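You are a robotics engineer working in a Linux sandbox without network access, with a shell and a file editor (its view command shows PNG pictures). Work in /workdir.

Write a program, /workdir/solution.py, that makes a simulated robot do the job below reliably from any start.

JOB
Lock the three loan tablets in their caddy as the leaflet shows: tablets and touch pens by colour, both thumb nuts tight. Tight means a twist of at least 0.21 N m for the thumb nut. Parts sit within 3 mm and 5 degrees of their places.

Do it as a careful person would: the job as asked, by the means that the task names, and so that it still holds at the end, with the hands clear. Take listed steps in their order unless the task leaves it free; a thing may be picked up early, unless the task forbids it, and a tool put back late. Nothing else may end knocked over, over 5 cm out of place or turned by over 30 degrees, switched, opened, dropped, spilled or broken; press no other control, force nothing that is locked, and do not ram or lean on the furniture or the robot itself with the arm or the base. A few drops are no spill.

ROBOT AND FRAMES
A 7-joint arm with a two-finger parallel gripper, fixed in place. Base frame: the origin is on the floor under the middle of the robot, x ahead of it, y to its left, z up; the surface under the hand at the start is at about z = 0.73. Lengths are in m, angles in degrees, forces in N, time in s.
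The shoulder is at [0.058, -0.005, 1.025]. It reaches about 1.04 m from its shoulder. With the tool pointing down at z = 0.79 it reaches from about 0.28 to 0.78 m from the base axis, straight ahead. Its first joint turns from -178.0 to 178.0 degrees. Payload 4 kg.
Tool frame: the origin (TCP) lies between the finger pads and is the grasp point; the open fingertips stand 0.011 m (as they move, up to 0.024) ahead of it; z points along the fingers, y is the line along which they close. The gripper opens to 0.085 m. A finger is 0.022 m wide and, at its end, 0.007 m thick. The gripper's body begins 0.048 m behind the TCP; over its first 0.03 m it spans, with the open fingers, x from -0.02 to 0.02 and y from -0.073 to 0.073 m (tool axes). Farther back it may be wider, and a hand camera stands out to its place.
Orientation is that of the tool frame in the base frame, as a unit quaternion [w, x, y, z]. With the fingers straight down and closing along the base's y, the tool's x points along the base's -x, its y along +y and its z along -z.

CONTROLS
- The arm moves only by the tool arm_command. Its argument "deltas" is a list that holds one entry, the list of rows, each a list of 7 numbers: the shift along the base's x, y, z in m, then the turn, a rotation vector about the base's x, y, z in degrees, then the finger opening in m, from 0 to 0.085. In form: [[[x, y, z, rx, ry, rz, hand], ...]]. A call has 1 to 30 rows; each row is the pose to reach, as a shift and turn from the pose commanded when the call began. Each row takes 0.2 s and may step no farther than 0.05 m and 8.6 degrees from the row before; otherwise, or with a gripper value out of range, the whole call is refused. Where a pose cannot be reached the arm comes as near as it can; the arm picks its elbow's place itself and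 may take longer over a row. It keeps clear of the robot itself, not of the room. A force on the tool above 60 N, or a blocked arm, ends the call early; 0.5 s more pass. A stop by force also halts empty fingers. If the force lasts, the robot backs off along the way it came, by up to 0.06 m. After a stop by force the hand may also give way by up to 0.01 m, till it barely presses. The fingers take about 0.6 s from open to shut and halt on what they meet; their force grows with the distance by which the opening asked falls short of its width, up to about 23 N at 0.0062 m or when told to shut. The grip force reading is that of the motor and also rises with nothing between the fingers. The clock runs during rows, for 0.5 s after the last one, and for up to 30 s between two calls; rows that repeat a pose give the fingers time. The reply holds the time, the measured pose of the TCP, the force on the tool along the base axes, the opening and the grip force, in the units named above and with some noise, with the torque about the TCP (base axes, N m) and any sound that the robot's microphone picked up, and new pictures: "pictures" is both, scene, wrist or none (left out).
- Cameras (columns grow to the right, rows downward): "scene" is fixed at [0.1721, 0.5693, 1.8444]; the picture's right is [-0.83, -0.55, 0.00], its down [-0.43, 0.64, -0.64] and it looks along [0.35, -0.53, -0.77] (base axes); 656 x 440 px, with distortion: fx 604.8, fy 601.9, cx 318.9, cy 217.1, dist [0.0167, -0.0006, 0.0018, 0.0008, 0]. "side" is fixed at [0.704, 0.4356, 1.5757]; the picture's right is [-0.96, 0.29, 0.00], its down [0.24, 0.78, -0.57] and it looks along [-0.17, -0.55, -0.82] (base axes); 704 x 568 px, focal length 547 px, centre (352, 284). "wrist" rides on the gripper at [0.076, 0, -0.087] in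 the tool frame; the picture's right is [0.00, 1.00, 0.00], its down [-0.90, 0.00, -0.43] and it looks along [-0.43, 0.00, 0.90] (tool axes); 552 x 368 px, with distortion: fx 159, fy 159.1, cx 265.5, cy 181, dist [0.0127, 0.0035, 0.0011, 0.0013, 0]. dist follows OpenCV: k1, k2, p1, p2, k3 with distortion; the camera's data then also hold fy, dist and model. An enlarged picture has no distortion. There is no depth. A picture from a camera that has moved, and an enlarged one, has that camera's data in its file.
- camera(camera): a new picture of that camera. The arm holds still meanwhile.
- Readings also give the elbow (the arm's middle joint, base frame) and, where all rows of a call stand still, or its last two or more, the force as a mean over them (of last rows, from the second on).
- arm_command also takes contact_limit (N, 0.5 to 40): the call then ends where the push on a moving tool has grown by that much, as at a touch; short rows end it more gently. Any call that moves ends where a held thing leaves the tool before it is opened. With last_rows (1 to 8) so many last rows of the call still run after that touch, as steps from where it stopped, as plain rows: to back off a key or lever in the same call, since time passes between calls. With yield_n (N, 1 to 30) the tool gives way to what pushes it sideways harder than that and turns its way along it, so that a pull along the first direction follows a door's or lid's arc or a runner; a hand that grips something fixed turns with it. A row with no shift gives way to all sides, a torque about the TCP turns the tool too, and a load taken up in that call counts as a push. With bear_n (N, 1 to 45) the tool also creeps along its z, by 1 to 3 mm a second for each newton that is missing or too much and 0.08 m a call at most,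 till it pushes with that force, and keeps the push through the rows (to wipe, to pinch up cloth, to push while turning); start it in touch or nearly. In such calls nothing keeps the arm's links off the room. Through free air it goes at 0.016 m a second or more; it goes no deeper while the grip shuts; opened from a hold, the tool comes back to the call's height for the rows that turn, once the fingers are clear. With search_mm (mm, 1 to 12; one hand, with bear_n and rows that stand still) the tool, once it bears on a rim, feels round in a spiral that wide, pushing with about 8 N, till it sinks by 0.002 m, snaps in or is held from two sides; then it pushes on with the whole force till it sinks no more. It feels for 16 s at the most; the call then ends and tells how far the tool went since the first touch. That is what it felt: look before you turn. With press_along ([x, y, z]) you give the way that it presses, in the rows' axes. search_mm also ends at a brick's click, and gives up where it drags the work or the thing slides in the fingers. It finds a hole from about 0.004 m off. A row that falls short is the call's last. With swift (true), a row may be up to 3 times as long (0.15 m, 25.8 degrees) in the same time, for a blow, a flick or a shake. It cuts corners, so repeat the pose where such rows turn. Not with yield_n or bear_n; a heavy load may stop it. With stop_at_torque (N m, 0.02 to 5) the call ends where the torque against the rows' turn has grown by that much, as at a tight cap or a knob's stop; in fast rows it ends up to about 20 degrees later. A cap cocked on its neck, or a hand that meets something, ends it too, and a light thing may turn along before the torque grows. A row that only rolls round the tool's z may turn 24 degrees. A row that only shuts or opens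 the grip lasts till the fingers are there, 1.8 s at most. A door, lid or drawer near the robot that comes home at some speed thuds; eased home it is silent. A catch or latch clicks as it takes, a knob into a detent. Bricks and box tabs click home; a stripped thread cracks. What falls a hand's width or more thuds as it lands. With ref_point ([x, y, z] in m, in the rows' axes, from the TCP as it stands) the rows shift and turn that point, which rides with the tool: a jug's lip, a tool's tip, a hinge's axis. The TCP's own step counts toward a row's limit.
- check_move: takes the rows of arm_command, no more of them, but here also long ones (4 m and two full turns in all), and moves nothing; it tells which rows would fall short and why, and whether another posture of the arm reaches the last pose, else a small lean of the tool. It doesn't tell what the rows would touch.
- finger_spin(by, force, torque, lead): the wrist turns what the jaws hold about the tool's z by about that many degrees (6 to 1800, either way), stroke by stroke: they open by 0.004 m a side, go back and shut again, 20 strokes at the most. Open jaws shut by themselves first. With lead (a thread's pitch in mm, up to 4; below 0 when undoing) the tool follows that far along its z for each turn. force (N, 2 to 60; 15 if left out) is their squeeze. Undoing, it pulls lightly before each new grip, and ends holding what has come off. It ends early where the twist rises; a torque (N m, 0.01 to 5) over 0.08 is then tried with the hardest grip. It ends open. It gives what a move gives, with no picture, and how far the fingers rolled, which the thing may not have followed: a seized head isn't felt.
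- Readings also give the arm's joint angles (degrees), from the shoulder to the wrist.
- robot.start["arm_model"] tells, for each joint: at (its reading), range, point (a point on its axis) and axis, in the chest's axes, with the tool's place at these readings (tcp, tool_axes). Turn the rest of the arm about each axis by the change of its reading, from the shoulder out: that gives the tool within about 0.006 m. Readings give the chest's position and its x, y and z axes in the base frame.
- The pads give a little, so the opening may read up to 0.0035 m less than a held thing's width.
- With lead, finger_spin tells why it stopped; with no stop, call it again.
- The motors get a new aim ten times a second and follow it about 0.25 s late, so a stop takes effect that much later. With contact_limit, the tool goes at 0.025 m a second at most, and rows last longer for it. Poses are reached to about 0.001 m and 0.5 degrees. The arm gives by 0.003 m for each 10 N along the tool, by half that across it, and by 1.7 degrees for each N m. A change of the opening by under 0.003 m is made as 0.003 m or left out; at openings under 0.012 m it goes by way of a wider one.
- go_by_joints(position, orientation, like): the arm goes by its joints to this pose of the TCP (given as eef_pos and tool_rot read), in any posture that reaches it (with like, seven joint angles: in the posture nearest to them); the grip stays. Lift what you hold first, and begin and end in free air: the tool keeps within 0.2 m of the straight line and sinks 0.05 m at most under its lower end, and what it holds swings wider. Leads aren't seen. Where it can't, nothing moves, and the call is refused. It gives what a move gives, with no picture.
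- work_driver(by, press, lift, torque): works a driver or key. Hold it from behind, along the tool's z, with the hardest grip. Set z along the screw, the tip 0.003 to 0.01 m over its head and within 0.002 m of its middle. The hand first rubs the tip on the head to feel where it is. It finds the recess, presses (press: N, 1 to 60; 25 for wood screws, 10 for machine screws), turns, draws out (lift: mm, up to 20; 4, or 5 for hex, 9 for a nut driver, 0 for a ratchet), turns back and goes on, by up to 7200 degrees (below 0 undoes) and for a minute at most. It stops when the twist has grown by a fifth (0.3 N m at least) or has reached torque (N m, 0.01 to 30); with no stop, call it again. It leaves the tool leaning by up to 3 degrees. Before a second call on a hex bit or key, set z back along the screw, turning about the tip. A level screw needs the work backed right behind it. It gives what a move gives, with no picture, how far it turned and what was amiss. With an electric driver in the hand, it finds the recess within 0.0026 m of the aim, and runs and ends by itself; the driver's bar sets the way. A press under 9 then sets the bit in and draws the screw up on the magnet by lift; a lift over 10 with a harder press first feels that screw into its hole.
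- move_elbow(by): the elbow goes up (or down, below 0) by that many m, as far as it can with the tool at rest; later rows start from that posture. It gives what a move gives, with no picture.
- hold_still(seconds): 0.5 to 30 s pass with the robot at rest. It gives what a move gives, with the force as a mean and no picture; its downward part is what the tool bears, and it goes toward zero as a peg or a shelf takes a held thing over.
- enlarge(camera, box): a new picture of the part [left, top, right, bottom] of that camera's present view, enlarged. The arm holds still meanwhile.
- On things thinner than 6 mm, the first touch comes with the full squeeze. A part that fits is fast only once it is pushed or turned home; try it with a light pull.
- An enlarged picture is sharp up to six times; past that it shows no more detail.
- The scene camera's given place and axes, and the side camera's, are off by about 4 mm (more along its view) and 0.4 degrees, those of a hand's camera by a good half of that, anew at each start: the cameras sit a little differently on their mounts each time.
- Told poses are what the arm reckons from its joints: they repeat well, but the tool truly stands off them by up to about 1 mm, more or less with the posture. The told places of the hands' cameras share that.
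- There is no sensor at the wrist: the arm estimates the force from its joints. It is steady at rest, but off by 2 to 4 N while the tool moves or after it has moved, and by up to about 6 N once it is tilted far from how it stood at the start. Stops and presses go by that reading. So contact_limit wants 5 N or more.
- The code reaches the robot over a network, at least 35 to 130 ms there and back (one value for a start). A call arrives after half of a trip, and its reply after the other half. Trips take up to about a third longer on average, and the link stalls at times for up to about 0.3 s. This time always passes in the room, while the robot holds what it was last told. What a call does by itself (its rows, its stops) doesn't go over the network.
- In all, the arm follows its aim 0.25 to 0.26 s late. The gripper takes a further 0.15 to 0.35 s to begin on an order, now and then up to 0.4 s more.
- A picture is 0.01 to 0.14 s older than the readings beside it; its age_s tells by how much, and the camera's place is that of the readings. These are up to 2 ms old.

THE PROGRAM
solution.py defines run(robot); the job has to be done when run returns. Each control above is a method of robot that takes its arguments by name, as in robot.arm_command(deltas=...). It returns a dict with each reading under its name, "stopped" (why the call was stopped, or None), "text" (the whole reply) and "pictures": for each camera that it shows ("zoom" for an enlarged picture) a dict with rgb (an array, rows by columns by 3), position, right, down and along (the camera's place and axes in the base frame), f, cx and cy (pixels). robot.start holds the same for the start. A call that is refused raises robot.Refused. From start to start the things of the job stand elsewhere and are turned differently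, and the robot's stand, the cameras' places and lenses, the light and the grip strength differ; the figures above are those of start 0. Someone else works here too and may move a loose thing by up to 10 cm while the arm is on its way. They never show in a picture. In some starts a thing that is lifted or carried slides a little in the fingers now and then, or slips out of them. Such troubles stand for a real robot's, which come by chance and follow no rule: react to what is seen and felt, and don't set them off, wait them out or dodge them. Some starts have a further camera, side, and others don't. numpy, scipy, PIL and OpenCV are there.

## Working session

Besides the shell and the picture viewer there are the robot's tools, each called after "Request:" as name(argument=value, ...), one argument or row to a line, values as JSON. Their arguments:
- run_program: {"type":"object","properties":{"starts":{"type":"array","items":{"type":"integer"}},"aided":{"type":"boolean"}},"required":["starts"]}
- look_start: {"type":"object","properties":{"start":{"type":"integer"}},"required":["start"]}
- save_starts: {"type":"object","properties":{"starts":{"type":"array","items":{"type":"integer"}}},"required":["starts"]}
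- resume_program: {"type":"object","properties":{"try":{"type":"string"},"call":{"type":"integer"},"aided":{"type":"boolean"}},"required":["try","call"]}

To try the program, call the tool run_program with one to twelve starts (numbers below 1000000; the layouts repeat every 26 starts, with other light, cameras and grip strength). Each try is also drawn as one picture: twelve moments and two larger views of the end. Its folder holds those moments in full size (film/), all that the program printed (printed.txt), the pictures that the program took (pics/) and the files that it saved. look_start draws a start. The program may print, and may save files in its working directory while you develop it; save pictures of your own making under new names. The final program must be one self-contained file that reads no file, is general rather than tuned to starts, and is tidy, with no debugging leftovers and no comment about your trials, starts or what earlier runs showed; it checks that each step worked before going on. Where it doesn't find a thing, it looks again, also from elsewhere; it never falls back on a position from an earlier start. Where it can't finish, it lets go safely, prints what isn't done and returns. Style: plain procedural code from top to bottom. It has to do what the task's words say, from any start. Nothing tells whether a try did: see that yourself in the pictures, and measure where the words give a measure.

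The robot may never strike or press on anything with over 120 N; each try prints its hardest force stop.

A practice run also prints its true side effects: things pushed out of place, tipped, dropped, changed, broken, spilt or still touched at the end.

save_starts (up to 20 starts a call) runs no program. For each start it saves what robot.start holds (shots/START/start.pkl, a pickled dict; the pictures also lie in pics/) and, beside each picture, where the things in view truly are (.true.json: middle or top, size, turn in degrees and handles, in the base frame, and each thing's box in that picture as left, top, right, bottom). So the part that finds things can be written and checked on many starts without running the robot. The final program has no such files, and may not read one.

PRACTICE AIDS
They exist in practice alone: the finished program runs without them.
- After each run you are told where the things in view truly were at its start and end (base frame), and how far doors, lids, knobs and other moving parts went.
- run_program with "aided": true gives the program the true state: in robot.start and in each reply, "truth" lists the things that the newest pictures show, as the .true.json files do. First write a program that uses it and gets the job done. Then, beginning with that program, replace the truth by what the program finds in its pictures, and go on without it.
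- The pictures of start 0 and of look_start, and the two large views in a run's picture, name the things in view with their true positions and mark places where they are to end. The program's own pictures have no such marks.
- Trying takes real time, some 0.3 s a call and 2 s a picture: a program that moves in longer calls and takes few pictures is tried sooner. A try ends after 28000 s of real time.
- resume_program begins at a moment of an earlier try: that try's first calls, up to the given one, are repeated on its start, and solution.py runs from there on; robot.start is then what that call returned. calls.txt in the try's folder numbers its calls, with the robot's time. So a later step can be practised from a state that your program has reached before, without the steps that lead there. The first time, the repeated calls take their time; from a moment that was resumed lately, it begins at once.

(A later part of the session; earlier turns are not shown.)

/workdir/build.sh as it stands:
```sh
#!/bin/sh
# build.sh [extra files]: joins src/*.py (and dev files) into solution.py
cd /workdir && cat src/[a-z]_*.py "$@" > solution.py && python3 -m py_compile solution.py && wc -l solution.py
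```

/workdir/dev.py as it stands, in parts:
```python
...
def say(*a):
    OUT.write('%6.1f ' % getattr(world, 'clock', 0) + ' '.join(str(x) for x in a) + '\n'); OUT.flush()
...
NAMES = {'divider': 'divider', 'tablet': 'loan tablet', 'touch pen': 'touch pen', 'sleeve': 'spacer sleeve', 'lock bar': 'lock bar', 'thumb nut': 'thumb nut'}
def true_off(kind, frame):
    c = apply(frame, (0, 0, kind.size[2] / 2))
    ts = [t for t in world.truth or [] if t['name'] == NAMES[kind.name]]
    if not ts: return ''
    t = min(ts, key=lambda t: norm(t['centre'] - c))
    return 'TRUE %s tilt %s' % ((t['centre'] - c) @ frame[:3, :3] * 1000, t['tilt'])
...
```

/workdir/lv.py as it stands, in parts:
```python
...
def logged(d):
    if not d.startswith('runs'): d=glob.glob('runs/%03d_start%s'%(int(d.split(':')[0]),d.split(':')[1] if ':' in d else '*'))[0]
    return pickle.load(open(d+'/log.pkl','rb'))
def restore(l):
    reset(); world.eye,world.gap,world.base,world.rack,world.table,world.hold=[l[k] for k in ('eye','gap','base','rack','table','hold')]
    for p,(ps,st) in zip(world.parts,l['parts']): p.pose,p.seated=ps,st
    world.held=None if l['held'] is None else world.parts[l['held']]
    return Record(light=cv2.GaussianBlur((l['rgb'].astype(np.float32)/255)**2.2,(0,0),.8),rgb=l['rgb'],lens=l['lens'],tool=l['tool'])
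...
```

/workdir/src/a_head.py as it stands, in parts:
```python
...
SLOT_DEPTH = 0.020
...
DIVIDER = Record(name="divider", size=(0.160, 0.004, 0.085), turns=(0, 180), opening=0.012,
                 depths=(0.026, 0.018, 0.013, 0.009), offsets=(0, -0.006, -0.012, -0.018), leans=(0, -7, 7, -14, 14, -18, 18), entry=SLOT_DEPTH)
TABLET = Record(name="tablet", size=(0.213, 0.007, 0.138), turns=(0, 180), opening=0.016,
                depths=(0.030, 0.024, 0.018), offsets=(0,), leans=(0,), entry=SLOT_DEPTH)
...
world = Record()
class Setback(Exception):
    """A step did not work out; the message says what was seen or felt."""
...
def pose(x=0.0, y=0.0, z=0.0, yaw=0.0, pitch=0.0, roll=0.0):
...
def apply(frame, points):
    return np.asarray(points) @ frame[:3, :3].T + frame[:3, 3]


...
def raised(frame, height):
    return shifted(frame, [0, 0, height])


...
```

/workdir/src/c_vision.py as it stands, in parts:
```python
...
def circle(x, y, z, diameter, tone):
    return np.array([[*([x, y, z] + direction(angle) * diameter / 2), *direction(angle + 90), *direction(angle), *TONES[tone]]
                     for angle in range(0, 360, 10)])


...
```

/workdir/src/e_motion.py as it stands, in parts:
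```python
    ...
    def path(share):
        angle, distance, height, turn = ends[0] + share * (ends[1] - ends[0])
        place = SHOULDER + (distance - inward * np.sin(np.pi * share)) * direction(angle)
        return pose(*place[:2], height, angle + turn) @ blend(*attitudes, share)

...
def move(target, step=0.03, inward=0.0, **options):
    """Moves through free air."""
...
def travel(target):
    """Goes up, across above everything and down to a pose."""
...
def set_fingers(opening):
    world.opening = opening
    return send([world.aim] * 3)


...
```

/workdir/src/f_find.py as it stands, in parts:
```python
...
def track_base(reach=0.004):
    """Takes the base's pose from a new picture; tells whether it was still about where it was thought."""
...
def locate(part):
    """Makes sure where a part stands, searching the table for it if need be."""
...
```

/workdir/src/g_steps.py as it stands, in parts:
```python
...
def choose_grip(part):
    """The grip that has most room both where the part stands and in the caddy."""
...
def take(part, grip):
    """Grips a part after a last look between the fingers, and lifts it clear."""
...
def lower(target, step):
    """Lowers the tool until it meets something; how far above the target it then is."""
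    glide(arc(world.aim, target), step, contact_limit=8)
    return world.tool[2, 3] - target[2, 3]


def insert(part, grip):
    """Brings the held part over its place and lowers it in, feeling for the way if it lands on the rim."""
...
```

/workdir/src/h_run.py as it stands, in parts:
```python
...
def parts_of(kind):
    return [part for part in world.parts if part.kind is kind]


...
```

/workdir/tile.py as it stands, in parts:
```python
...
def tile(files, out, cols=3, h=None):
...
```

```bash
cd /workdir && cat runs/022_start0/dev.txt | cut -c1-200 | tail -n +7
```

```text
  55.5 INSTALL divider None [  0. -60.] call 19
  59.6    v8 divider [-0.1 -0.5  0.  -0. ] 0.95 TRUE [-0.7 -0.2 -1.1] tilt 0
  59.6   grip (32, 0.018, -0.018, 0) 0 0 ease 3.2 cpu 1.8
  66.2    v9 divider [-0.5 -0.1  0.   0.1] 1.00 TRUE [-0.2 -0.1 -1.1] tilt 0
  75.9       #28 14 z 862 TRUE [ 0.2  0.2 -1. ] tilt 0 [0.4, 0.3, -0.8] [0.02, 0.39, 0.08] 0.004 19.6
  79.5       #29 15 z 1013 TRUE [-0.7  0.2 -0.2] tilt 0 [0.4, -0.1, -0.8] [0.14, 0.19, 0.14] 0.004 19.7
  79.5   taken gap 0.004 hold [ 0.3  0.  -0. ] q [40.7, 16.3, 21.3, 103.7, 10.7, 31.5, -29.6] call 29
  83.9       #30 19 z 1013 TRUE [ 0.2 -0.3 -0.8] tilt 0 [-0.2, 2.1, -0.3] [-0.17, 0.23, -0.05] 0.004 19.5
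  88.3       #31 19 z 1013 TRUE [-0.1  0.  -0.3] tilt 0 [0.8, 2.7, -0.6] [-0.21, 0.4, -0.23] 0.004 19.3
  91.8       #32 15 z 863 TRUE [ 0.1  0.  -0.8] tilt 0 [-0.4, 1.3, 2.9] [-0.17, 0.44, -0.01] 0.004 20.0
  91.8    v10 base [-0.4  0.2  1.2 -0.1] 0.87
  91.8    held TRUE [ 0.1  0.  -0.8] tilt 0 q [-48.8, 46.4, -7.4, 81.5, -31.7, 32.9, 68.6]
  93.7       #34 5 z 857 TRUE [-0.1  0.7 -0.4] tilt 0 [0.4, 0.6, 2.1] [0.06, 0.43, 0.0] 0.004 19.2
  96.8       #35 13 z 849 TRUE [-0.4  0.1 -0.3] tilt 0 [-0.7, 0.5, 1.7] [0.0, 0.25, 0.0] 0.004 19.2
  96.8    lowered, left 0.2 [0.3 0.2] [0.03, 0.06, -0.13] F [-0.7, 0.5, 1.7] call 35
  99.0       #36 8 z 846 TRUE [ 0.   0.1 -0.6] tilt 0 [-0.5, -0.4, 1.6] [0.03, 0.24, 0.1] 0.004 19.3
  99.0    lowered, left 0.5 [0.1 0.1] [-0.11, 0.09, -0.05] F [-0.5, -0.4, 1.6] call 36
 101.3       #37 8 z 841 TRUE [-0.4  0.2 -0.9] tilt 0 [-1.3, -0.1, 1.7] [0.09, 0.23, 0.06] 0.004 19.5
 101.3    lowered, left -0.2 [0.1 0.3] [-0.0, 0.06, -0.02] F [-1.3, -0.1, 1.7] call 37
 103.5       #38 8 z 837 TRUE [-0.3  0.  -1.1] tilt 0 [-0.8, -0.4, 1.9] [0.15, 0.22, 0.15] 0.004 19.9
 103.5    lowered, left 0.0 [ 0.1 -0. ] [-0.11, 0.09, -0.05] F [-0.8, -0.4, 1.9] call 38
 105.7       #39 8 z 833 TRUE [-0.5  0.1 -0.3] tilt 0 [-0.3, 0.1, 2.4] [0.11, 0.28, 0.09] 0.004 19.2
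 105.7    lowered, left 0.2 [0.4 0.2] [-0.0, 0.09, -0.02] F [-0.3, 0.1, 2.4] call 39
 107.8       #40 8 z 829 TRUE [-0.2 -0.  -0.2] tilt 0 [-0.8, 0.2, 2.7] [0.05, 0.07, -0.03] 0.004 19.9
 107.8    lowered, left 0.1 [-0.   0.1] [0.0, -0.05, -0.02] F [-0.8, 0.2, 2.7] call 40
 115.6    v11 divider [0.8 0.1 0.  0.2] 0.88 TRUE [-1.1 -0.1 -1.1] tilt 0
 115.6    v12 base [ 1.  -0.1 -0.1  0.1] 0.89
 115.6 INSTALL divider None [ 0. 60.] call 46
 124.9    v13 divider [ 0.1 -0.2  0.  -0. ] 0.93 TRUE [-0.8 -0.5 -1.1] tilt 0
 124.9   grip (32, 0.018, -0.018, 0) 0 0 ease 3.3 cpu 2.2
 131.6    v14 divider [-0.5 -0.3  0.   0. ] 1.00 TRUE [-0.3 -0.2 -1.1] tilt 0
 141.3       #56 14 z 862 TRUE [ 0.1 -0.  -1.1] tilt 0 [-0.2, 0.3, -1.1] [0.03, 0.1, 0.01] 0.004 19.7
 144.9       #57 15 z 1014 TRUE [-0.6 -0.  -0.8] tilt 0 [-0.3, 0.5, -1.3] [-0.05, 0.11, -0.03] 0.004 19.3
 144.9   taken gap 0.004 hold [0.4 0.  0.4] q [36.7, 14.9, 20.3, 105.2, 9.0, 30.6, -25.2] call 57
 150.8       #58 26 z 1014 TRUE [ 0.4  0.2 -1.2] tilt 0 [0.0, 2.3, -0.6] [-0.18, 0.21, -0.16] 0.004 19.0
 154.3       #59 15 z 863 TRUE [-0.2  0.2 -0.4] tilt 0 [-0.9, 0.7, 0.3] [0.09, 0.18, 0.0] 0.004 19.1
 154.3    v15 base [-1.1  0.1  1.   0. ] 0.87
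 154.3    held TRUE [-0.2  0.2 -0.4] tilt 0 q [-41.5, 39.1, -10.8, 98.3, -34.6, 19.5, 65.2]
 156.2       #61 5 z 858 TRUE [-0.1  0.2 -1.1] tilt 0 [-1.4, 0.7, 0.0] [0.05, 0.02, 0.01] 0.004 19.6
 159.3       #62 13 z 850 TRUE [-0.5 -0.2 -0.4] tilt 0 [-0.7, 1.8, 0.4] [-0.02, 0.19, 0.04] 0.004 20.3
 159.3    lowered, left 0.3 [ 0.4 -0.1] [0.08, -0.05, 0.01] F [-0.7, 1.8, 0.4] call 62
 161.5       #63 8 z 846 TRUE [-0.3 -0.  -1.1] tilt 0 [-1.9, 1.5, 2.3] [0.05, 0.13, 0.07] 0.004 20.0
 161.5    lowered, left 0.9 [0.4 0.1] [0.08, -0.27, 0.01] F [-1.9, 1.5, 2.3] call 63
 163.8       #64 8 z 841 TRUE [ 0.4 -0.4 -0.3] tilt 0 [-1.0, 0.9, -0.6] [-0.12, 0.0, -0.12] 0.004 19.7
 163.8    lowered, left -0.8 [-0.7 -0.2] [0.05, 0.09, 0.12] F [-1.0, 0.9, -0.6] call 64
 165.8       #65 7 z 838 TRUE [ 0.3 -0.3 -0.6] tilt 0 [0.0, 0.8, 0.0] [-0.04, 0.23, -0.06] 0.004 19.4
 165.8    lowered, left 0.5 [ 0.  -0.3] [-0.06, 0.09, 0.09] F [0.0, 0.8, 0.0] call 65
 168.0       #66 8 z 833 TRUE [ 0.1 -0.2 -0.8] tilt 0 [0.1, 1.4, 0.4] [-0.21, 0.24, 0.03] 0.004 19.7
 168.0    lowered, left -0.3 [-0.2 -0.2] [-0.06, 0.09, 0.09] F [0.1, 1.4, 0.4] call 66
 170.2       #67 8 z 830 TRUE [ 0.4  0.3 -0.5] tilt 0 [0.7, 1.4, 0.7] [-0.06, 0.29, 0.03] 0.004 20.0
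 170.2    lowered, left 0.4 [-0.1  0.3] [-0.06, 0.09, 0.09] F [0.7, 1.4, 0.7] call 67
 177.9    v16 divider [ 0.3 -0.5  0.  -0.1] 0.88 TRUE [-0.3  0.4 -1.1] tilt 0
 177.9    v17 base [ 0.4 -0.3  0.  -0.1] 0.93
 177.9 INSTALL divider None [  0. -20.] call 73
 183.8    v18 divider [ 0.7 -0.5  0.   0. ] 0.88 TRUE [-1.3 -0.2 -1.1] tilt 0
 183.8   grip (8, 0.013, 0, 0) 0 0 ease 4.0 cpu 0.1
 188.3    v19 divider [0.2 0.3 0.  0. ] 1.00 TRUE [-1.6 -0.5 -1.1] tilt 0
 197.8       #82 14 z 866 TRUE [-1.3 -0.  -0.7] tilt 0 [-0.8, 0.2, -3.0] [0.12, -0.07, -0.01] 0.004 19.6
 201.4       #83 15 z 1017 TRUE [-1.1  0.2 -0.2] tilt 0 [-0.2, 0.8, -1.7] [0.01, 0.0, -0.04] 0.004 20.4
 201.4   taken gap 0.004 hold [0.3 0.  0.2] q [18.0, 29.3, 10.7, 73.4, -4.6, 69.9, -7.9] call 83
 208.0       #84 30 z 1018 TRUE [-0.8  0.4 -3.6] tilt 1 [-0.4, 1.6, -0.7] [-0.12, 0.15, 0.08] 0.004 19.4
 211.5       #85 15 z 867 TRUE [-1.   0.3 -3.7] tilt 1 [-0.6, 0.3, 0.3] [0.06, -0.06, 0.08] 0.004 19.6
 211.5    v20 base [2.7 0.1 0.9 0.1] 0.91
 211.5    held TRUE [-1.   0.3 -3.7] tilt 1 q [-28.7, 54.0, 10.6, 54.6, -14.4, 65.7, 39.7]
 213.3       #87 5 z 862 TRUE [-0.6  0.4 -3.6] tilt 1 [-0.8, 0.5, -0.4] [0.03, -0.03, 0.02] 0.004 19.6
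 216.7       #88 14 z 854 TRUE [-1.3 -0.2 -3.1] tilt 1 [-2.2, 0.5, 2.3] [0.06, 0.07, -0.03] 0.004 19.9
 216.7    lowered, left 1.0 [ 0.1 -0.4] [-0.14, -0.02, 0.22] F [-2.2, 0.5, 2.3] call 88
 219.1       #89 9 z 854 TRUE [-0.7  0.4 -3.3] tilt 1 [-5.6, 1.9, 7.7] [0.02, -0.02, 0.01] 0.004 19.8
 219.1    lowered, left 4.2 [-0.3  1.2] [-0.14, -0.26, 0.22] F [-5.6, 1.9, 7.7] call 89
 226.8    v21 divider [-2.3 -0.3  0.  -0.1] 0.88 TRUE [-0.   0.4 -1.1] tilt 0
 226.8    v22 base [-2.3 -0.1  0.1 -0. ] 0.91
 226.8 INSTALL divider None [ 0. 20.] call 95
 233.4    v23 divider [ 0.8 -0.4  0.  -0. ] 0.99 TRUE [-1.3 -0.3 -1.1] tilt 0
 233.4   grip (8, 0.018, 0, -18) 0 0 ease 4.0 cpu 0.9
 238.9    v24 divider [ 0.   0.6  0.  -0. ] 0.80 TRUE [-1.3 -0.8 -1.1] tilt 0
 245.2 PRINT Not done: the fingers shut to 0.0076
 245.2 END
```

```bash
cd /workdir && cat runs/022_start3/dev.txt | cut -c1-200 | tail -n +7
```

```text
  51.9 INSTALL divider None [  0. -60.] call 19
  55.8    v8 divider [ 0.6 -0.2  0.   0. ] 1.00 TRUE [-1.2 -0.3 -1.2] tilt 0
  55.8   grip (32, 0.018, -0.018, 0) 0 180 ease 3.0 cpu 2.4
  62.7    v9 divider [-0.8  0.1  0.  -0.1] 1.00 TRUE [-0.4 -0.4 -1.2] tilt 0
  72.3       #28 14 z 863 TRUE [-0.3  0.2  0.4] tilt 0 [-0.6, 1.9, -3.3] [-0.03, -0.19, -0.13] 0.0041 37.4
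  75.8       #29 15 z 1014 TRUE [-0.4  0.2  0.3] tilt 0 [0.1, 0.9, -2.2] [0.12, 0.05, -0.04] 0.0041 37.7
  75.8   taken gap 0.0041 hold [0.4 0.  0.7] q [75.0, 37.3, 52.6, 81.2, -14.4, 46.8, -29.2] call 29
  81.8       #30 27 z 1014 TRUE [-0.7  0.4  0.2] tilt 0 [0.2, 1.2, -2.1] [-0.18, 0.16, -0.17] 0.0041 36.7
  85.2       #31 14 z 864 TRUE [-0.4  0.3  0.8] tilt 0 [0.1, 1.1, -2.6] [-0.16, -0.13, -0.03] 0.0041 37.4
  85.2    v10 base [-0.  0.  1.  0.] 0.94
  85.2    held TRUE [-0.3 -0.6  0.8] tilt 0 q [-3.4, 27.9, 1.4, 121.4, -44.8, -1.8, 41.4]
  87.0       #33 5 z 858 TRUE [-0.6 -0.3  0.2] tilt 0 [0.4, 0.8, -1.4] [-0.14, 0.04, 0.02] 0.0041 37.7
  90.3       #34 14 z 850 TRUE [ 0.1  0.1 -0. ] tilt 0 [-0.4, 1.1, -0.7] [0.14, 0.16, 0.07] 0.0041 37.7
  90.3    lowered, left -0.2 [0.5 0.3] [0.04, -0.0, 0.3] F [-0.4, 1.1, -0.7] call 34
  92.5       #35 8 z 846 TRUE [-0.2 -0.3 -0.2] tilt 0 [0.0, 2.1, -1.5] [-0.27, 0.02, 0.02] 0.0041 37.4
  92.5    lowered, left 0.0 [ 0. -0.] [0.07, -0.01, 0.19] F [0.0, 2.1, -1.5] call 35
  94.6       #36 8 z 842 TRUE [-0.4 -0.3 -0.3] tilt 0 [0.2, 0.5, -1.3] [0.07, 0.23, -0.1] 0.0041 36.8
  94.6    lowered, left 0.1 [ 0.2 -0.1] [0.07, -0.01, 0.19] F [0.2, 0.5, -1.3] call 36
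  96.8       #37 8 z 838 TRUE [-0.8 -0.1 -0.1] tilt 0 [0.1, 2.6, -1.8] [-0.08, 0.09, 0.04] 0.0041 37.4
  96.8    lowered, left -0.1 [-0.3  0. ] [-0.02, 0.11, -0.32] F [0.1, 2.6, -1.8] call 37
  98.9       #38 8 z 834 TRUE [-0.4  0.1  0.7] tilt 0 [-0.5, 0.3, -0.3] [0.05, 0.04, 0.06] 0.0041 37.1
  98.9    lowered, left 0.1 [0.3 0. ] [-0.06, 0.0, -0.21] F [-0.5, 0.3, -0.3] call 38
 101.2       #39 8 z 830 TRUE [-0.4 -0.   0.6] tilt 0 [0.2, 2.1, -1.3] [-0.27, 0.26, 0.07] 0.0041 37.1
 101.2    lowered, left 0.2 [0.4 0.2] [0.08, 0.1, 0.18] F [0.2, 2.1, -1.3] call 39
 108.6    v11 divider [-0.6  0.   0.   0.1] 1.00 TRUE [ 0.8  0.1 -1.2] tilt 0
 108.6    v12 base [ 0.  -0.1 -0.  -0. ] 0.97
 108.6 INSTALL divider None [ 0. 60.] call 45
 114.6    v13 divider [ 0.6 -0.4  0.   0. ] 0.91 TRUE [-1.1 -0.1 -1.2] tilt 0
 114.6   grip (40, 0.018, -0.018, 0) 0 180 ease 3.1 cpu 2.2
 121.7    v14 divider [-0.8  0.   0.  -0. ] 1.00 TRUE [-0.3 -0.1 -1.2] tilt 0
 131.2       #54 14 z 861 TRUE [-0.6 -0.1 -1. ] tilt 0 [0.4, 1.8, -1.4] [-0.02, 0.05, -0.04] 0.0041 37.2
 134.8       #55 15 z 1013 TRUE [-0.7 -0.3 -0.8] tilt 0 [0.7, 3.6, -3.1] [-0.44, -0.1, -0.35] 0.0041 37.1
 134.8   taken gap 0.0041 hold [0.1 0.  0.1] q [83.2, 36.0, 60.3, 93.9, -13.7, 32.3, -28.6] call 55
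 138.7       #56 17 z 1013 TRUE [-0.8 -0.2 -1.2] tilt 0 [0.9, 2.1, -2.2] [-0.01, 0.12, -0.03] 0.0041 37.8
 142.7       #57 17 z 1013 TRUE [-0.6  0.3 -0.4] tilt 0 [-0.1, 2.1, -1.1] [-0.19, -0.04, -0.13] 0.0041 37.1
 146.7       #58 15 z 863 TRUE [-0.6 -0.2 -0.3] tilt 0 [1.2, 1.8, -2.1] [-0.11, -0.06, -0.06] 0.0041 37.5
 146.7    v15 base [ 0.4 -0.1  0.6 -0. ] 0.95
 146.7    held TRUE [-0.6 -0.2 -0.3] tilt 0 q [-13.4, 30.4, 15.5, 127.4, -131.4, 24.2, 143.6]
 148.5       #60 5 z 857 TRUE [-0.5  0.6 -0.8] tilt 0 [-0.5, 2.3, -0.4] [-0.15, 0.14, -0.1] 0.0041 36.5
 151.8       #61 14 z 848 TRUE [-0.2  0.1 -1. ] tilt 0 [0.0, 1.9, -1.2] [-0.11, 0.18, 0.09] 0.0041 37.2
 151.8    lowered, left -0.2 [-0.1  0.4] [-0.1, 0.01, -0.1] F [0.0, 1.9, -1.2] call 61
 154.0       #62 8 z 844 TRUE [-0.4  0.7 -1.1] tilt 0 [0.6, 1.9, -2.7] [-0.04, 0.15, 0.0] 0.0041 37.1
 154.0    lowered, left -0.2 [-0.2  0.2] [-0.05, -0.21, 0.05] F [0.6, 1.9, -2.7] call 62
 156.1       #63 8 z 840 TRUE [-1.1  0.  -1. ] tilt 0 [0.3, 1.7, -2.0] [-0.06, -0.25, -0.04] 0.0041 37.2
 156.1    lowered, left -0.2 [-0.1  0.5] [-0.1, 0.01, -0.1] F [0.3, 1.7, -2.0] call 63
 158.3       #64 8 z 837 TRUE [-0.1  0.7 -0.6] tilt 0 [0.3, 0.6, -2.1] [-0.09, -0.18, 0.08] 0.0041 36.9
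 158.3    lowered, left 0.4 [0.1 0. ] [-0.1, 0.01, -0.1] F [0.3, 0.6, -2.1] call 64
 160.4       #65 8 z 832 TRUE [-0.3  0.4 -0.6] tilt 0 [0.6, 1.3, -2.3] [-0.09, 0.08, -0.09] 0.0041 36.9
 160.4    lowered, left -0.6 [-0.3 -0.2] [-0.1, 0.01, -0.1] F [0.6, 1.3, -2.3] call 65
 162.4       #66 7 z 829 TRUE [-0.5  0.6 -0.3] tilt 0 [0.5, 1.7, -1.2] [-0.17, 0.15, -0.02] 0.0041 37.3
 162.4    lowered, left 0.1 [ 0.2 -0. ] [-0.1, 0.01, -0.1] F [0.5, 1.7, -1.2] call 66
 170.9    v16 divider [-0.9 -0.2  0.  -0. ] 0.88 TRUE [ 1.2 -0.3 -1.2] tilt 0
 170.9    v17 base [-0.5 -0.1 -0.3  0. ] 0.96
 170.9 INSTALL divider None [  0. -20.] call 72
 177.8    v18 divider [ 0.1 -0.2  0.   0. ] 0.88 TRUE [-0.6 -0.3 -1.2] tilt 0
 177.8   grip (8, 0.013, 0, 0) 0 180 ease 4.0 cpu 0.2
 182.3    v19 divider [ 0.9 -0.   0.  -0. ] 1.00 TRUE [-1.5 -0.2 -1.2] tilt 0
 191.5       #81 14 z 866 TRUE [ -1.    0.1 -11.8] tilt 0 [0.5, 1.4, -2.8] [-0.13, 0.14, 0.02] 0.0032 35.5
 195.0       #82 15 z 1018 TRUE [ -1.1  -0.  -11.6] tilt 0 [0.6, 1.4, -3.9] [-0.13, 0.03, -0.08] 0.0032 35.4
 195.0   taken gap 0.0032 hold [-0.1  0.   0.6] q [44.8, 42.3, 32.4, 53.7, -18.6, 81.2, -19.5] call 82
 196.6       #83 26 z 1019 TRUE [ -14.8   30.9 -170. ] tilt 21 [0.8, 0.5, -1.3] [-0.02, 0.19, 0.03] 0.0 32.8
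 196.6    #83 arm_command ['ft_force: [0.8, 0.5, -1.3]', 'heard: thud', 'stopped in row 6: the held thing left the tool; the commanded pose is now the measured one']
 196.6 PRINT Not done: the arm was stopped on its way (stopped in row 6: the held thing left the tool; the commanded pose is now the measured one)
 196.6 END
```

```bash
cd /workdir && cat > x.py <<'E'
TRACK = 0
def held(): return true_off(world.held.kind, world.tool @ inv(world.hold))
def trial(part, grip, cases):
    kind = part.kind
    def seat():
        return world.base @ part.seat @ pose(yaw=grip.seat) @ world.hold
    for dx, dy, pitch in cases:
        travel(raised(seat(), kind.entry + 0.016)) if cases[0] == (dx, dy, pitch) else None
        move(raised(seat(), kind.entry + 0.016), 0.005)
        track_base()
        off = lambda h: world.base @ part.seat @ pose(yaw=grip.seat) @ pose(dx / 1000, dy / 1000, h, pitch=pitch) @ world.hold
        move(off(kind.entry + 0.008), 0.004)
        say('CASE', dx, dy, pitch)
        for h in (0.017, 0.012, 0.004):
            left = lower(off(h), 0.0012)
            world.truth = world.reply['truth']; say('        ', held(), world.reply['ft_torque'])
            if left > 0.0015: break
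        move(off(kind.entry + 0.016), 0.004)
        world.truth = world.reply['truth']; say('     after', held())
        if int(held().split()[-1]) >= 1 or 1:
            # put it back in the slot to square it: stand on the top face beside the slot
            side = lambda h: world.base @ part.seat @ pose(yaw=grip.seat) @ pose(0, 0.009, h) @ grip.hold
            if int(held().split()[-1]) >= 1:
                move(side(kind.entry + 0.016), 0.004)
                lower(side(kind.entry), 0.002)
                set_fingers(kind.size[1] + 0.004); move(side(kind.entry), 0.003); set_fingers(0.0)
                world.hold = grip.hold
                move(side(kind.entry + 0.016), 0.004)
                world.truth = world.reply['truth']; say('     squared', held())
                t = [t for t in world.truth if t['name'] == NAMES[kind.name]]
                f = world.tool @ inv(world.hold); c = apply(f, (0, 0, kind.size[2] / 2))
                d = (min(t, key=lambda t: norm(t['centre'] - c))['centre'] - c) @ f[:3, :3]
                world.hold = pose(-d[0]) @ world.hold
def install(part):
    part.seat = pose(0, -0.02, -SLOT_DEPTH)
    locate(part); grip = choose_grip(part); take(part, grip)
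    trial(part, grip, [(0, 0, 0), (0, 0.8, 0), (0, -1.3, 0), (1, 0, 0), (-1, 0, 0), (2, 0, 0), (-2, 0, 0), (3, 0, 0), (-3, 0, 0)])
    raise Setback('stop')
E
sh build.sh dev.py x.py
```

```text
1200 solution.py
```

Request:
run_program(
  starts=[0,5],
  aided=true,
)

```text
start 0: the program ran to its end; ended at 216 s after 95 calls; force stops 0; side effects: caddy divider3 is still touched; picture: runs/023_start0/film.png
truly, at the start (base frame, m): caddy base middle [0.627, -0.327, 0.815], turned -90.0 degrees; loan tablet middle [0.605, -0.017, 0.803], turned -90.0 degrees; loan tablet middle [0.605, 0.015, 0.803], turned -90.0 degrees; loan tablet middle [0.605, 0.048, 0.803], turned -90.0 degrees; divider middle [0.605, 0.08, 0.776], turned -90.0 degrees; divider middle [0.605, 0.107, 0.776], turned -90.0 degrees; divider middle [0.605, 0.134, 0.776], turned -90.0 degrees; divider middle [0.605, 0.161, 0.776], turned -90.0 degrees; touch pen middle [0.63, 0.22, 0.789], turned -90.0 degrees; touch pen middle [0.67, 0.22, 0.789], turned -90.0 degrees; touch pen middle [0.71, 0.22, 0.789], turned -90.0 degrees; lock bar middle [0.652, -0.162, 0.736], turned 9.0 degrees; spacer sleeve middle [0.744, 0.222, 0.748], turned 137.0 degrees; spacer sleeve middle [0.739, 0.18, 0.748], turned -32.0 degrees; thumb nut middle [0.429, -0.193, 0.737], turned 105.0 degrees; thumb nut middle [0.445, -0.104, 0.737], turned -85.0 degrees
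truly, at the end (base frame, m): caddy base middle [0.627, -0.327, 0.815], turned -90.0 degrees; loan tablet middle [0.605, -0.017, 0.803], turned -90.0 degrees; loan tablet middle [0.605, 0.015, 0.803], turned -90.0 degrees; loan tablet middle [0.605, 0.048, 0.803], turned -90.0 degrees; divider middle [0.605, 0.08, 0.776], turned -90.0 degrees; divider middle [0.605, 0.107, 0.776], turned -90.0 degrees; divider middle [0.605, 0.134, 0.776], turned -90.0 degrees; divider middle [0.641, -0.346, 0.814], turned -90.0 degrees; touch pen middle [0.63, 0.22, 0.789], turned -90.0 degrees; touch pen middle [0.67, 0.22, 0.789], turned -90.0 degrees; touch pen middle [0.71, 0.22, 0.789], turned -90.0 degrees; lock bar middle [0.652, -0.162, 0.736], turned 9.0 degrees; spacer sleeve middle [0.744, 0.222, 0.748], turned 137.0 degrees; spacer sleeve middle [0.739, 0.18, 0.748], turned -32.0 degrees; thumb nut middle [0.429, -0.193, 0.737], turned 105.0 degrees; thumb nut middle [0.445, -0.104, 0.737], turned -85.0 degrees
Not done: stop

start 5: the program ran to its end; ended at 195 s after 87 calls; force stops 0; side effects: caddy divider3 is still touched; picture: runs/023_start5/film.png
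truly, at the start (base frame, m): caddy base middle [0.67, -0.181, 0.815], turned -96.0 degrees; loan tablet middle [0.655, 0.133, 0.803], turned -90.0 degrees; loan tablet middle [0.655, 0.165, 0.803], turned -90.0 degrees; loan tablet middle [0.655, 0.198, 0.803], turned -90.0 degrees; divider middle [0.655, 0.23, 0.776], turned -90.0 degrees; divider middle [0.655, 0.257, 0.776], turned -90.0 degrees; divider middle [0.655, 0.284, 0.776], turned -90.0 degrees; divider middle [0.655, 0.311, 0.776], turned -90.0 degrees; touch pen middle [0.68, 0.37, 0.789], turned -90.0 degrees; touch pen middle [0.72, 0.37, 0.789], turned -90.0 degrees; touch pen middle [0.76, 0.37, 0.789], turned -90.0 degrees; lock bar middle [0.634, -0.015, 0.736], turned 6.0 degrees; spacer sleeve middle [0.419, 0.176, 0.748], turned 153.0 degrees; spacer sleeve middle [0.469, 0.157, 0.748], turned 76.0 degrees; thumb nut middle [0.542, 0.07, 0.737], turned -138.0 degrees; thumb nut middle [0.616, 0.091, 0.737], turned -73.0 degrees
truly, at the end (base frame, m): caddy base middle [0.67, -0.181, 0.815], turned -96.0 degrees; loan tablet middle [0.655, 0.133, 0.803], turned -90.0 degrees; loan tablet middle [0.655, 0.165, 0.803], turned -90.0 degrees; loan tablet middle [0.655, 0.198, 0.803], turned -90.0 degrees; divider middle [0.655, 0.23, 0.776], turned -90.0 degrees; divider middle [0.655, 0.257, 0.776], turned -90.0 degrees; divider middle [0.655, 0.284, 0.776], turned -90.0 degrees; divider middle [0.681, -0.201, 0.815], turned -96.0 degrees; touch pen middle [0.68, 0.37, 0.789], turned -90.0 degrees; touch pen middle [0.72, 0.37, 0.789], turned -90.0 degrees; touch pen middle [0.76, 0.37, 0.789], turned -90.0 degrees; lock bar middle [0.634, -0.015, 0.736], turned 6.0 degrees; spacer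 sleeve middle [0.419, 0.176, 0.748], turned 153.0 degrees; spacer sleeve middle [0.469, 0.157, 0.748], turned 76.0 degrees; thumb nut middle [0.542, 0.07, 0.737], turned -138.0 degrees; thumb nut middle [0.616, 0.091, 0.737], turned -73.0 degrees
Not done: stop
```

```bash
cd /workdir && for s in 0 5; do cat runs/023_start$s/dev.txt | cut -c1-170 | tail -n +7 | grep -v "held TRUE\| arm_command \["; done
```

```text
  56.6    v8 divider [-0.3 -0.4  0.  -0. ] 0.99 TRUE [-0.8 -0.1 -1.1] tilt 0
  56.6   grip (16, 0.026, -0.006, 0) 0 0 ease 3.9 cpu 0.1
  60.8    v9 divider [ 0.1  0.2  0.  -0. ] 1.00 TRUE [-0.9 -0.3 -1.1] tilt 0
  74.6   taken gap 0.004 hold [0.  0.  0.4] q [27.5, 25.5, 12.6, 83.8, -1.6, 55.7, -16.2] call 29
  87.5    v10 base [ 2.4 -0.1  1.  -0. ] 0.91
  89.5 CASE 0 0 0
  93.5    lowered, left 1.0 [-0.3  0.5] [0.23, -0.44, -0.15] F [-1.4, 1.8, 4.1] call 36
  93.5          TRUE [-0.8  0.5 -0.1] tilt 0 [-0.15, 0.21, -0.09]
  96.0    lowered, left 4.5 [0.  0.7] [-0.02, -0.21, -0.07] F [-6.5, 2.6, 9.4] call 37
  96.0          TRUE [-1.  -0.1 -0.6] tilt 1 [-0.09, 0.03, -0.08]
  98.8      after TRUE [-0.7 -0.3 -0.2] tilt 1
 104.2    lowered, left 0.9 [ 1.1 -0.3] [-0.02, 0.37, -0.07] F [1.4, 0.8, 4.3] call 40
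 110.4      squared TRUE [-1.2 -0.1 -0.2] tilt 0
 112.0    v11 base [-0.1  0.2  1.2  0. ] 0.91
 114.0 CASE 0 0.8 0
 118.0    lowered, left 1.2 [0.1 0.4] [-0.02, 0.13, -0.07] F [-1.9, 0.3, 3.4] call 48
 118.0          TRUE [-0.7  0.6 -0.3] tilt 0 [0.14, 0.12, 0.06]
 120.5    lowered, left 5.2 [0.3 0.8] [-0.13, -0.21, -0.09] F [-6.4, 1.1, 9.2] call 49
 120.5          TRUE [-0.   0.1 -0.3] tilt 1 [0.17, 0.06, 0.05]
 123.3      after TRUE [-0.3  0.5  0.3] tilt 0
 124.5    v12 base [ 0.  -0.3  1.   0. ] 0.92
 126.6 CASE 0 -1.3 0
 130.6    lowered, left 2.6 [1.2 0.5] [0.05, 0.26, 0.27] F [-1.1, 0.3, 5.3] call 54
 130.6          TRUE [-0.4  0.  -0.6] tilt 0 [0.15, 0.33, 0.06]
 133.1      after TRUE [-0.6  0.2 -6.9] tilt 0
 134.3    v13 base [-0.1  0.1  0.9 -0. ] 0.93
 136.3 CASE 1 0 0
 139.0    lowered, left 8.4 [1.1 0.3] [-0.03, -0.21, 0.03] F [-2.4, 0.4, 1.7] call 59
 139.0          TRUE [ 0.2  0.5 -7.5] tilt 0 [0.02, 0.18, 0.04]
 141.0      after TRUE [-0.5  0.2 -7.3] tilt 0
 142.2    v14 base [ 0.2  0.2  0.9 -0. ] 0.91
 144.2 CASE -1 0 0
 147.3    lowered, left 7.0 [1.1 0.3] [-0.05, -0.1, 0.14] F [-1.3, 0.1, 3.6] call 64
 147.3          TRUE [-0.3  0.3 -7.1] tilt 0 [0.02, 0.25, 0.21]
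 149.4      after TRUE [-0.1  0.5 -6.6] tilt 0
 150.6    v15 base [-0.3 -0.1  1.  -0. ] 0.91
 152.7 CASE 2 0 0
 156.7    lowered, left 4.2 [1.2 0.6] [-0.03, -0.68, 0.04] F [-1.8, 1.6, 5.2] call 69
 156.7          TRUE [ 1.5  0.8 -6.4] tilt 4 [-0.09, -0.09, 0.0]
 159.1      after TRUE [ 0.6 -0.2 -6.5] tilt 3
 163.9    lowered, left 5.8 [ 2.4 -0.4] [0.1, 0.26, -0.05] F [-1.5, 0.5, 1.4] call 72
 170.8      squared TRUE [-1.5  0.3 -0.8] tilt 0
 172.4    v16 base [0.3 0.  1.1 0. ] 0.93
 174.4 CASE -2 0 0
 178.6    lowered, left 0.1 [-0.2  0.1] [-0.03, -0.33, 0.04] F [-1.3, 1.8, -0.1] call 80
 178.6          TRUE [-0.1  0.2 -0.2] tilt 0 [-0.08, 0.01, 0.03]
 181.0    lowered, left -0.4 [-0.3 -0. ] [0.08, 0.26, 0.05] F [-0.2, 1.1, 0.0] call 81
 181.0          TRUE [ 0.2  0.  -0.6] tilt 0 [-0.07, 0.2, -0.06]
 184.1    lowered, left 0.4 [0.  0.2] [0.19, 0.37, 0.07] F [-0.7, 1.0, 0.2] call 82
 184.1          TRUE [ 0.2  0.1 -0.4] tilt 0 [-0.07, 0.09, -0.02]
 187.7      after TRUE [-0.2  0.4 -0.9] tilt 0
 188.9    v17 base [-0.2  0.   0.9 -0. ] 0.92
 190.9 CASE 3 0 0
 194.8    lowered, left 2.2 [0.9 0.1] [-0.26, -0.33, 0.01] F [-2.0, 1.3, 4.5] call 87
 194.8          TRUE [ 0.5  0.4 -0.3] tilt 1 [-0.08, -0.14, -0.06]
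 197.4      after TRUE [-0.  -0.2 -0.5] tilt 0
 199.6    v18 base [ 0.1 -0.   1.2  0. ] 0.92
 202.3 CASE -3 0 0
 206.3    lowered, left -0.4 [-0.3  0.3] [-0.15, 0.02, 0.02] F [0.4, 0.3, 1.1] call 92
 206.3          TRUE [ 0.1  0.6 -0.7] tilt 0 [0.0, 0.2, 0.11]
 208.7    lowered, left 0.0 [-0.5 -0.2] [-0.15, 0.02, 0.02] F [0.5, -0.1, 1.3] call 93
 208.7          TRUE [ 0.4  0.1 -0.1] tilt 0 [0.05, 0.28, 0.08]
 211.9    lowered, left 0.0 [-0.2  0.1] [-0.15, 0.02, 0.02] F [0.9, 0.3, 0.9] call 94
 211.9          TRUE [ 0.1  0.4 -0.1] tilt 0 [-0.03, 0.24, 0.05]
 215.5      after TRUE [-0.   0.4 -0.2] tilt 0
 215.5 PRINT Not done: stop
 215.5 END
  52.2    v8 divider [-0.7 -0.   0.   0.1] 0.88 TRUE [ 1.6 -0.8 -0.1] tilt 0
  52.2   grip (24, 0.026, 0, 0) 0 0 ease 3.9 cpu 0.1
  56.9    v9 divider [ 0.1  0.2  0.  -0.2] 0.88 TRUE [ 1.5 -1.  -0.1] tilt 0
  70.9   taken gap 0.004 hold [ 0.2  0.  -0.2] q [47.7, 38.1, 27.1, 67.2, -5.9, 56.5, -26.4] call 29
  83.5    v10 base [ 2.3  0.1 -0.4 -0. ] 0.86
  85.6 CASE 0 0 0
  89.6    lowered, left 2.4 [0.4 0.1] [-0.23, -0.14, 0.04] F [-2.6, 0.8, 1.7] call 36
  89.6          TRUE [ 1.4 -0.2  0.5] tilt 0 [-0.06, -0.27, 0.29]
  92.2      after TRUE [ 1.8 -0.2 -0.1] tilt 0
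  93.4    v11 base [-0.2 -0.  -0.5  0. ] 0.82
  95.5 CASE 0 0.8 0
  99.5    lowered, left 2.2 [0.6 0.2] [-0.1, -0.28, -0.08] F [-2.6, 0.3, 2.9] call 41
  99.5          TRUE [ 1.1 -0.1  0.7] tilt 0 [-0.09, -0.06, 0.19]
 102.1      after TRUE [ 1.3 -0.2  0.4] tilt 0
 103.3    v12 base [ 0.3 -0.3 -0.3  0. ] 0.87
 105.3 CASE 0 -1.3 0
 109.3    lowered, left 2.4 [ 1.6 -0.3] [-0.1, -0.28, -0.09] F [-1.0, 1.0, 1.1] call 46
 109.3          TRUE [2.  0.  0.5] tilt 1 [-0.11, -0.46, 0.12]
 111.9      after TRUE [1.3 0.1 0.2] tilt 0
 113.1    v13 base [-0.2 -0.  -0.2 -0. ] 0.81
 115.2 CASE 1 0 0
 119.2    lowered, left 1.7 [0.7 0.3] [0.22, -0.63, 0.01] F [1.0, 0.8, 2.2] call 51
 119.2          TRUE [1.6 0.1 0.2] tilt 1 [0.04, -0.23, -0.02]
 121.8      after TRUE [ 1.4 -0.1  0.3] tilt 0
 123.0    v14 base [-0.  -0.  -0.1 -0. ] 0.81
 125.1 CASE -1 0 0
 129.1    lowered, left 1.1 [-0. -0.] [-0.0, -0.51, -0.04] F [-2.3, -0.6, 0.6] call 56
 129.1          TRUE [ 1.3 -0.3  0.8] tilt 1 [0.26, -0.14, 0.17]
 131.3    lowered, left 4.8 [0.5 0.3] [-0.11, -0.03, 0.05] F [-2.4, 0.1, -0.5] call 57
 131.3          TRUE [1.7 0.  0.1] tilt 1 [-0.07, 0.08, 0.15]
 133.9      after TRUE [ 2.2 -0.1  0.3] tilt 1
 139.3    lowered, left 0.6 [0.3 0. ] [-0.11, 0.08, 0.05] F [1.4, 0.7, -1.0] call 60
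 145.8      squared TRUE [0.2 0.3 0.6] tilt 0
 147.3    v15 base [ 0.2  0.3 -0.7 -0. ] 0.88
 149.4 CASE 2 0 0
 153.4    lowered, left 2.6 [ 1.7 -0.1] [-0.14, -0.28, -0.41] F [0.0, 1.3, 3.8] call 68
 153.4          TRUE [ 1.  -0.2  0.3] tilt 0 [-0.26, -0.15, 0.03]
 156.1      after TRUE [0.8 0.1 0.2] tilt 0
 157.3    v16 base [ 0.1 -0.2 -0.4  0. ] 0.81
 159.3 CASE -2 0 0
 163.3    lowered, left 0.3 [0.3 0. ] [0.11, -0.04, 0.1] F [-0.7, -0.3, -1.4] call 73
 163.3          TRUE [ 0.6 -0.5  0.7] tilt 0 [0.12, 0.07, 0.2]
 165.5    lowered, left 4.5 [1.5 0.7] [0.09, -0.4, 0.1] F [-1.7, 0.6, -0.9] call 74
 165.5          TRUE [0.9 0.1 0.4] tilt 0 [-0.02, 0.03, 0.3]
 168.1      after TRUE [ 0.2 -0.   0.4] tilt 0
 169.3    v17 base [-0.1  0.  -0.4  0. ] 0.81
 171.4 CASE 3 0 0
 175.4    lowered, left 2.6 [1.1 0.1] [-0.04, -0.26, 0.17] F [-1.0, 1.2, 2.3] call 79
 175.4          TRUE [0.7 0.1 0.3] tilt 0 [-0.08, -0.21, 0.07]
 178.0      after TRUE [ 0.8 -0.1  0.5] tilt 0
 179.4    v18 base [-0.3  0.  -0.5  0. ] 0.84
 181.4 CASE -3 0 0
 185.5    lowered, left 0.3 [ 0.2 -0. ] [-0.13, 0.19, 0.14] F [0.0, 0.5, -0.9] call 84
 185.5          TRUE [ 0.3 -0.6  0.7] tilt 0 [0.14, 0.11, 0.12]
 187.9    lowered, left -0.0 [0.1 0.5] [0.1, -0.29, 0.08] F [-0.1, 0.8, -1.7] call 85
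 187.9          TRUE [ 1.  -0.2  0.9] tilt 0 [0.01, -0.24, 0.1]
 191.1    lowered, left -0.4 [0.2 0.2] [0.1, -0.29, 0.08] F [1.0, -0.5, -1.3] call 86
 191.1          TRUE [ 0.7 -0.5  0.3] tilt 0 [-0.16, 0.03, 0.23]
 194.7      after TRUE [0.4 0.4 0.3] tilt 0
 194.7 PRINT Not done: stop
 194.7 END
```

```bash
cd /workdir && python3 lv.py 23:0/10+23:5/10 2 600
```

```text
(no output)
```

View /workdir/pics/t.png

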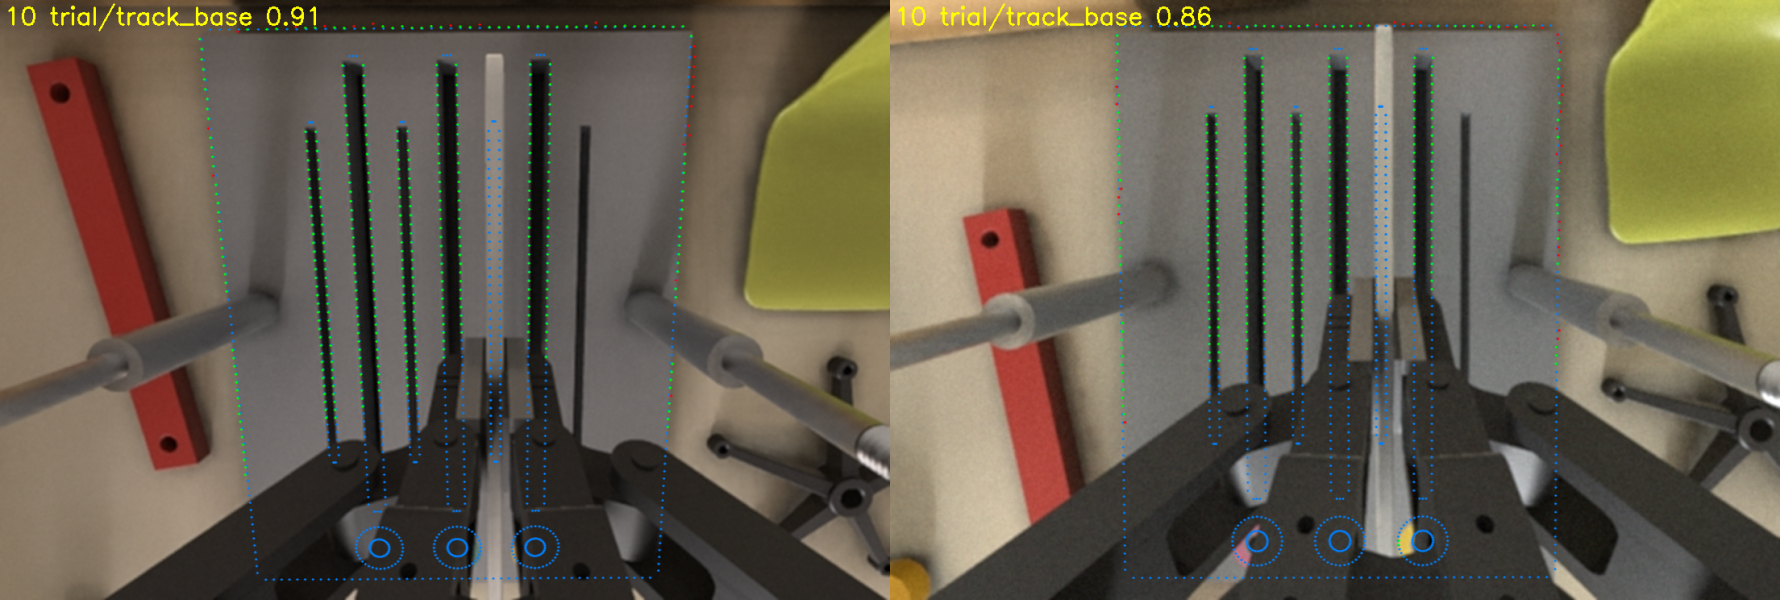

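```bash
cd /workdir && export OMP_NUM_THREADS=1 OPENBLAS_NUM_THREADS=1 && cat > /tmp/a.py <<'E'
import sys; sys.path.insert(0,'/workdir')
from lv import *
ims=[]
def rect(v,frame,x0,x1,z0,z1,st=.0002):
    # plane y=0 of frame; image right = x, down = -z
    M=inv(v.tool@world.eye)@frame
    plane=np.c_[M[:3,0]*st,-M[:3,2]*st,apply(M,(x0,0,z1))]
    return cv2.warpPerspective(v.rgb[:,:,::-1],v.lens@plane,(int((x1-x0)/st),int((z1-z0)/st)),flags=cv2.INTER_CUBIC|cv2.WARP_INVERSE_MAP)
def rr(im,kind,R,x0,z1,st=.0002):
    L,_,H=kind.size
    pts=[(L/2,0)]+[(L/2-R+R*np.cos(a),H-R+R*np.sin(a)) for a in np.linspace(0,np.pi/2,10)]+[(0,H)]
    for s in (1,-1):
        for x,z in pts: cv2.circle(im,(int((s*x-x0)/st),int((z1-z)/st)),1,(0,255,0),-1)
for r,n in (('22:3',13),('22:3',18),('22:0',18),('22:0',23)):
    l=logged(r)[n]; v=restore(l)
    ds=[p for p in parts_of(DIVIDER) if not p.seated]
    f=ds[-1].pose@pose(0,.002)
    if len(ds)>1:
        im=rect(v,f,-.09,.09,.05,.095); rr(im,DIVIDER,.010,-.09,.095); ims.append(im)
    t=max(parts_of(TABLET),key=lambda p:(inv(world.rack)@p.pose)[1,3]); f=t.pose@pose(0,.0035)
    im=rect(v,f,-.12,.12,.09,.15,.00027); rr(im,TABLET,.010,-.12,.15,.00027); ims.append(im)
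tile(ims,'pics/t.png',2,225)
E
python3 /tmp/a.py; python3 lv.py 22:0/23,24,21,22 2 500; cp pics/t.png pics/t2.png; python3 /tmp/a.py
```

```text
Traceback (most recent call last):
  File "/tmp/a.py", line 17, in <module>
    f=ds[-1].pose@pose(0,.002)
      ~~~~~~~~~~~^~~~~~~~~~~~~
ValueError: matmul: Input operand 0 does not have enough dimensions (has 0, gufunc core with signature (n?,k),(k,m?)->(n?,m?) requires 1)
Traceback (most recent call last):
  File "/tmp/a.py", line 17, in <module>
    f=ds[-1].pose@pose(0,.002)
      ~~~~~~~~~~~^~~~~~~~~~~~~
ValueError: matmul: Input operand 0 does not have enough dimensions (has 0, gufunc core with signature (n?,k),(k,m?)->(n?,m?) requires 1)
```

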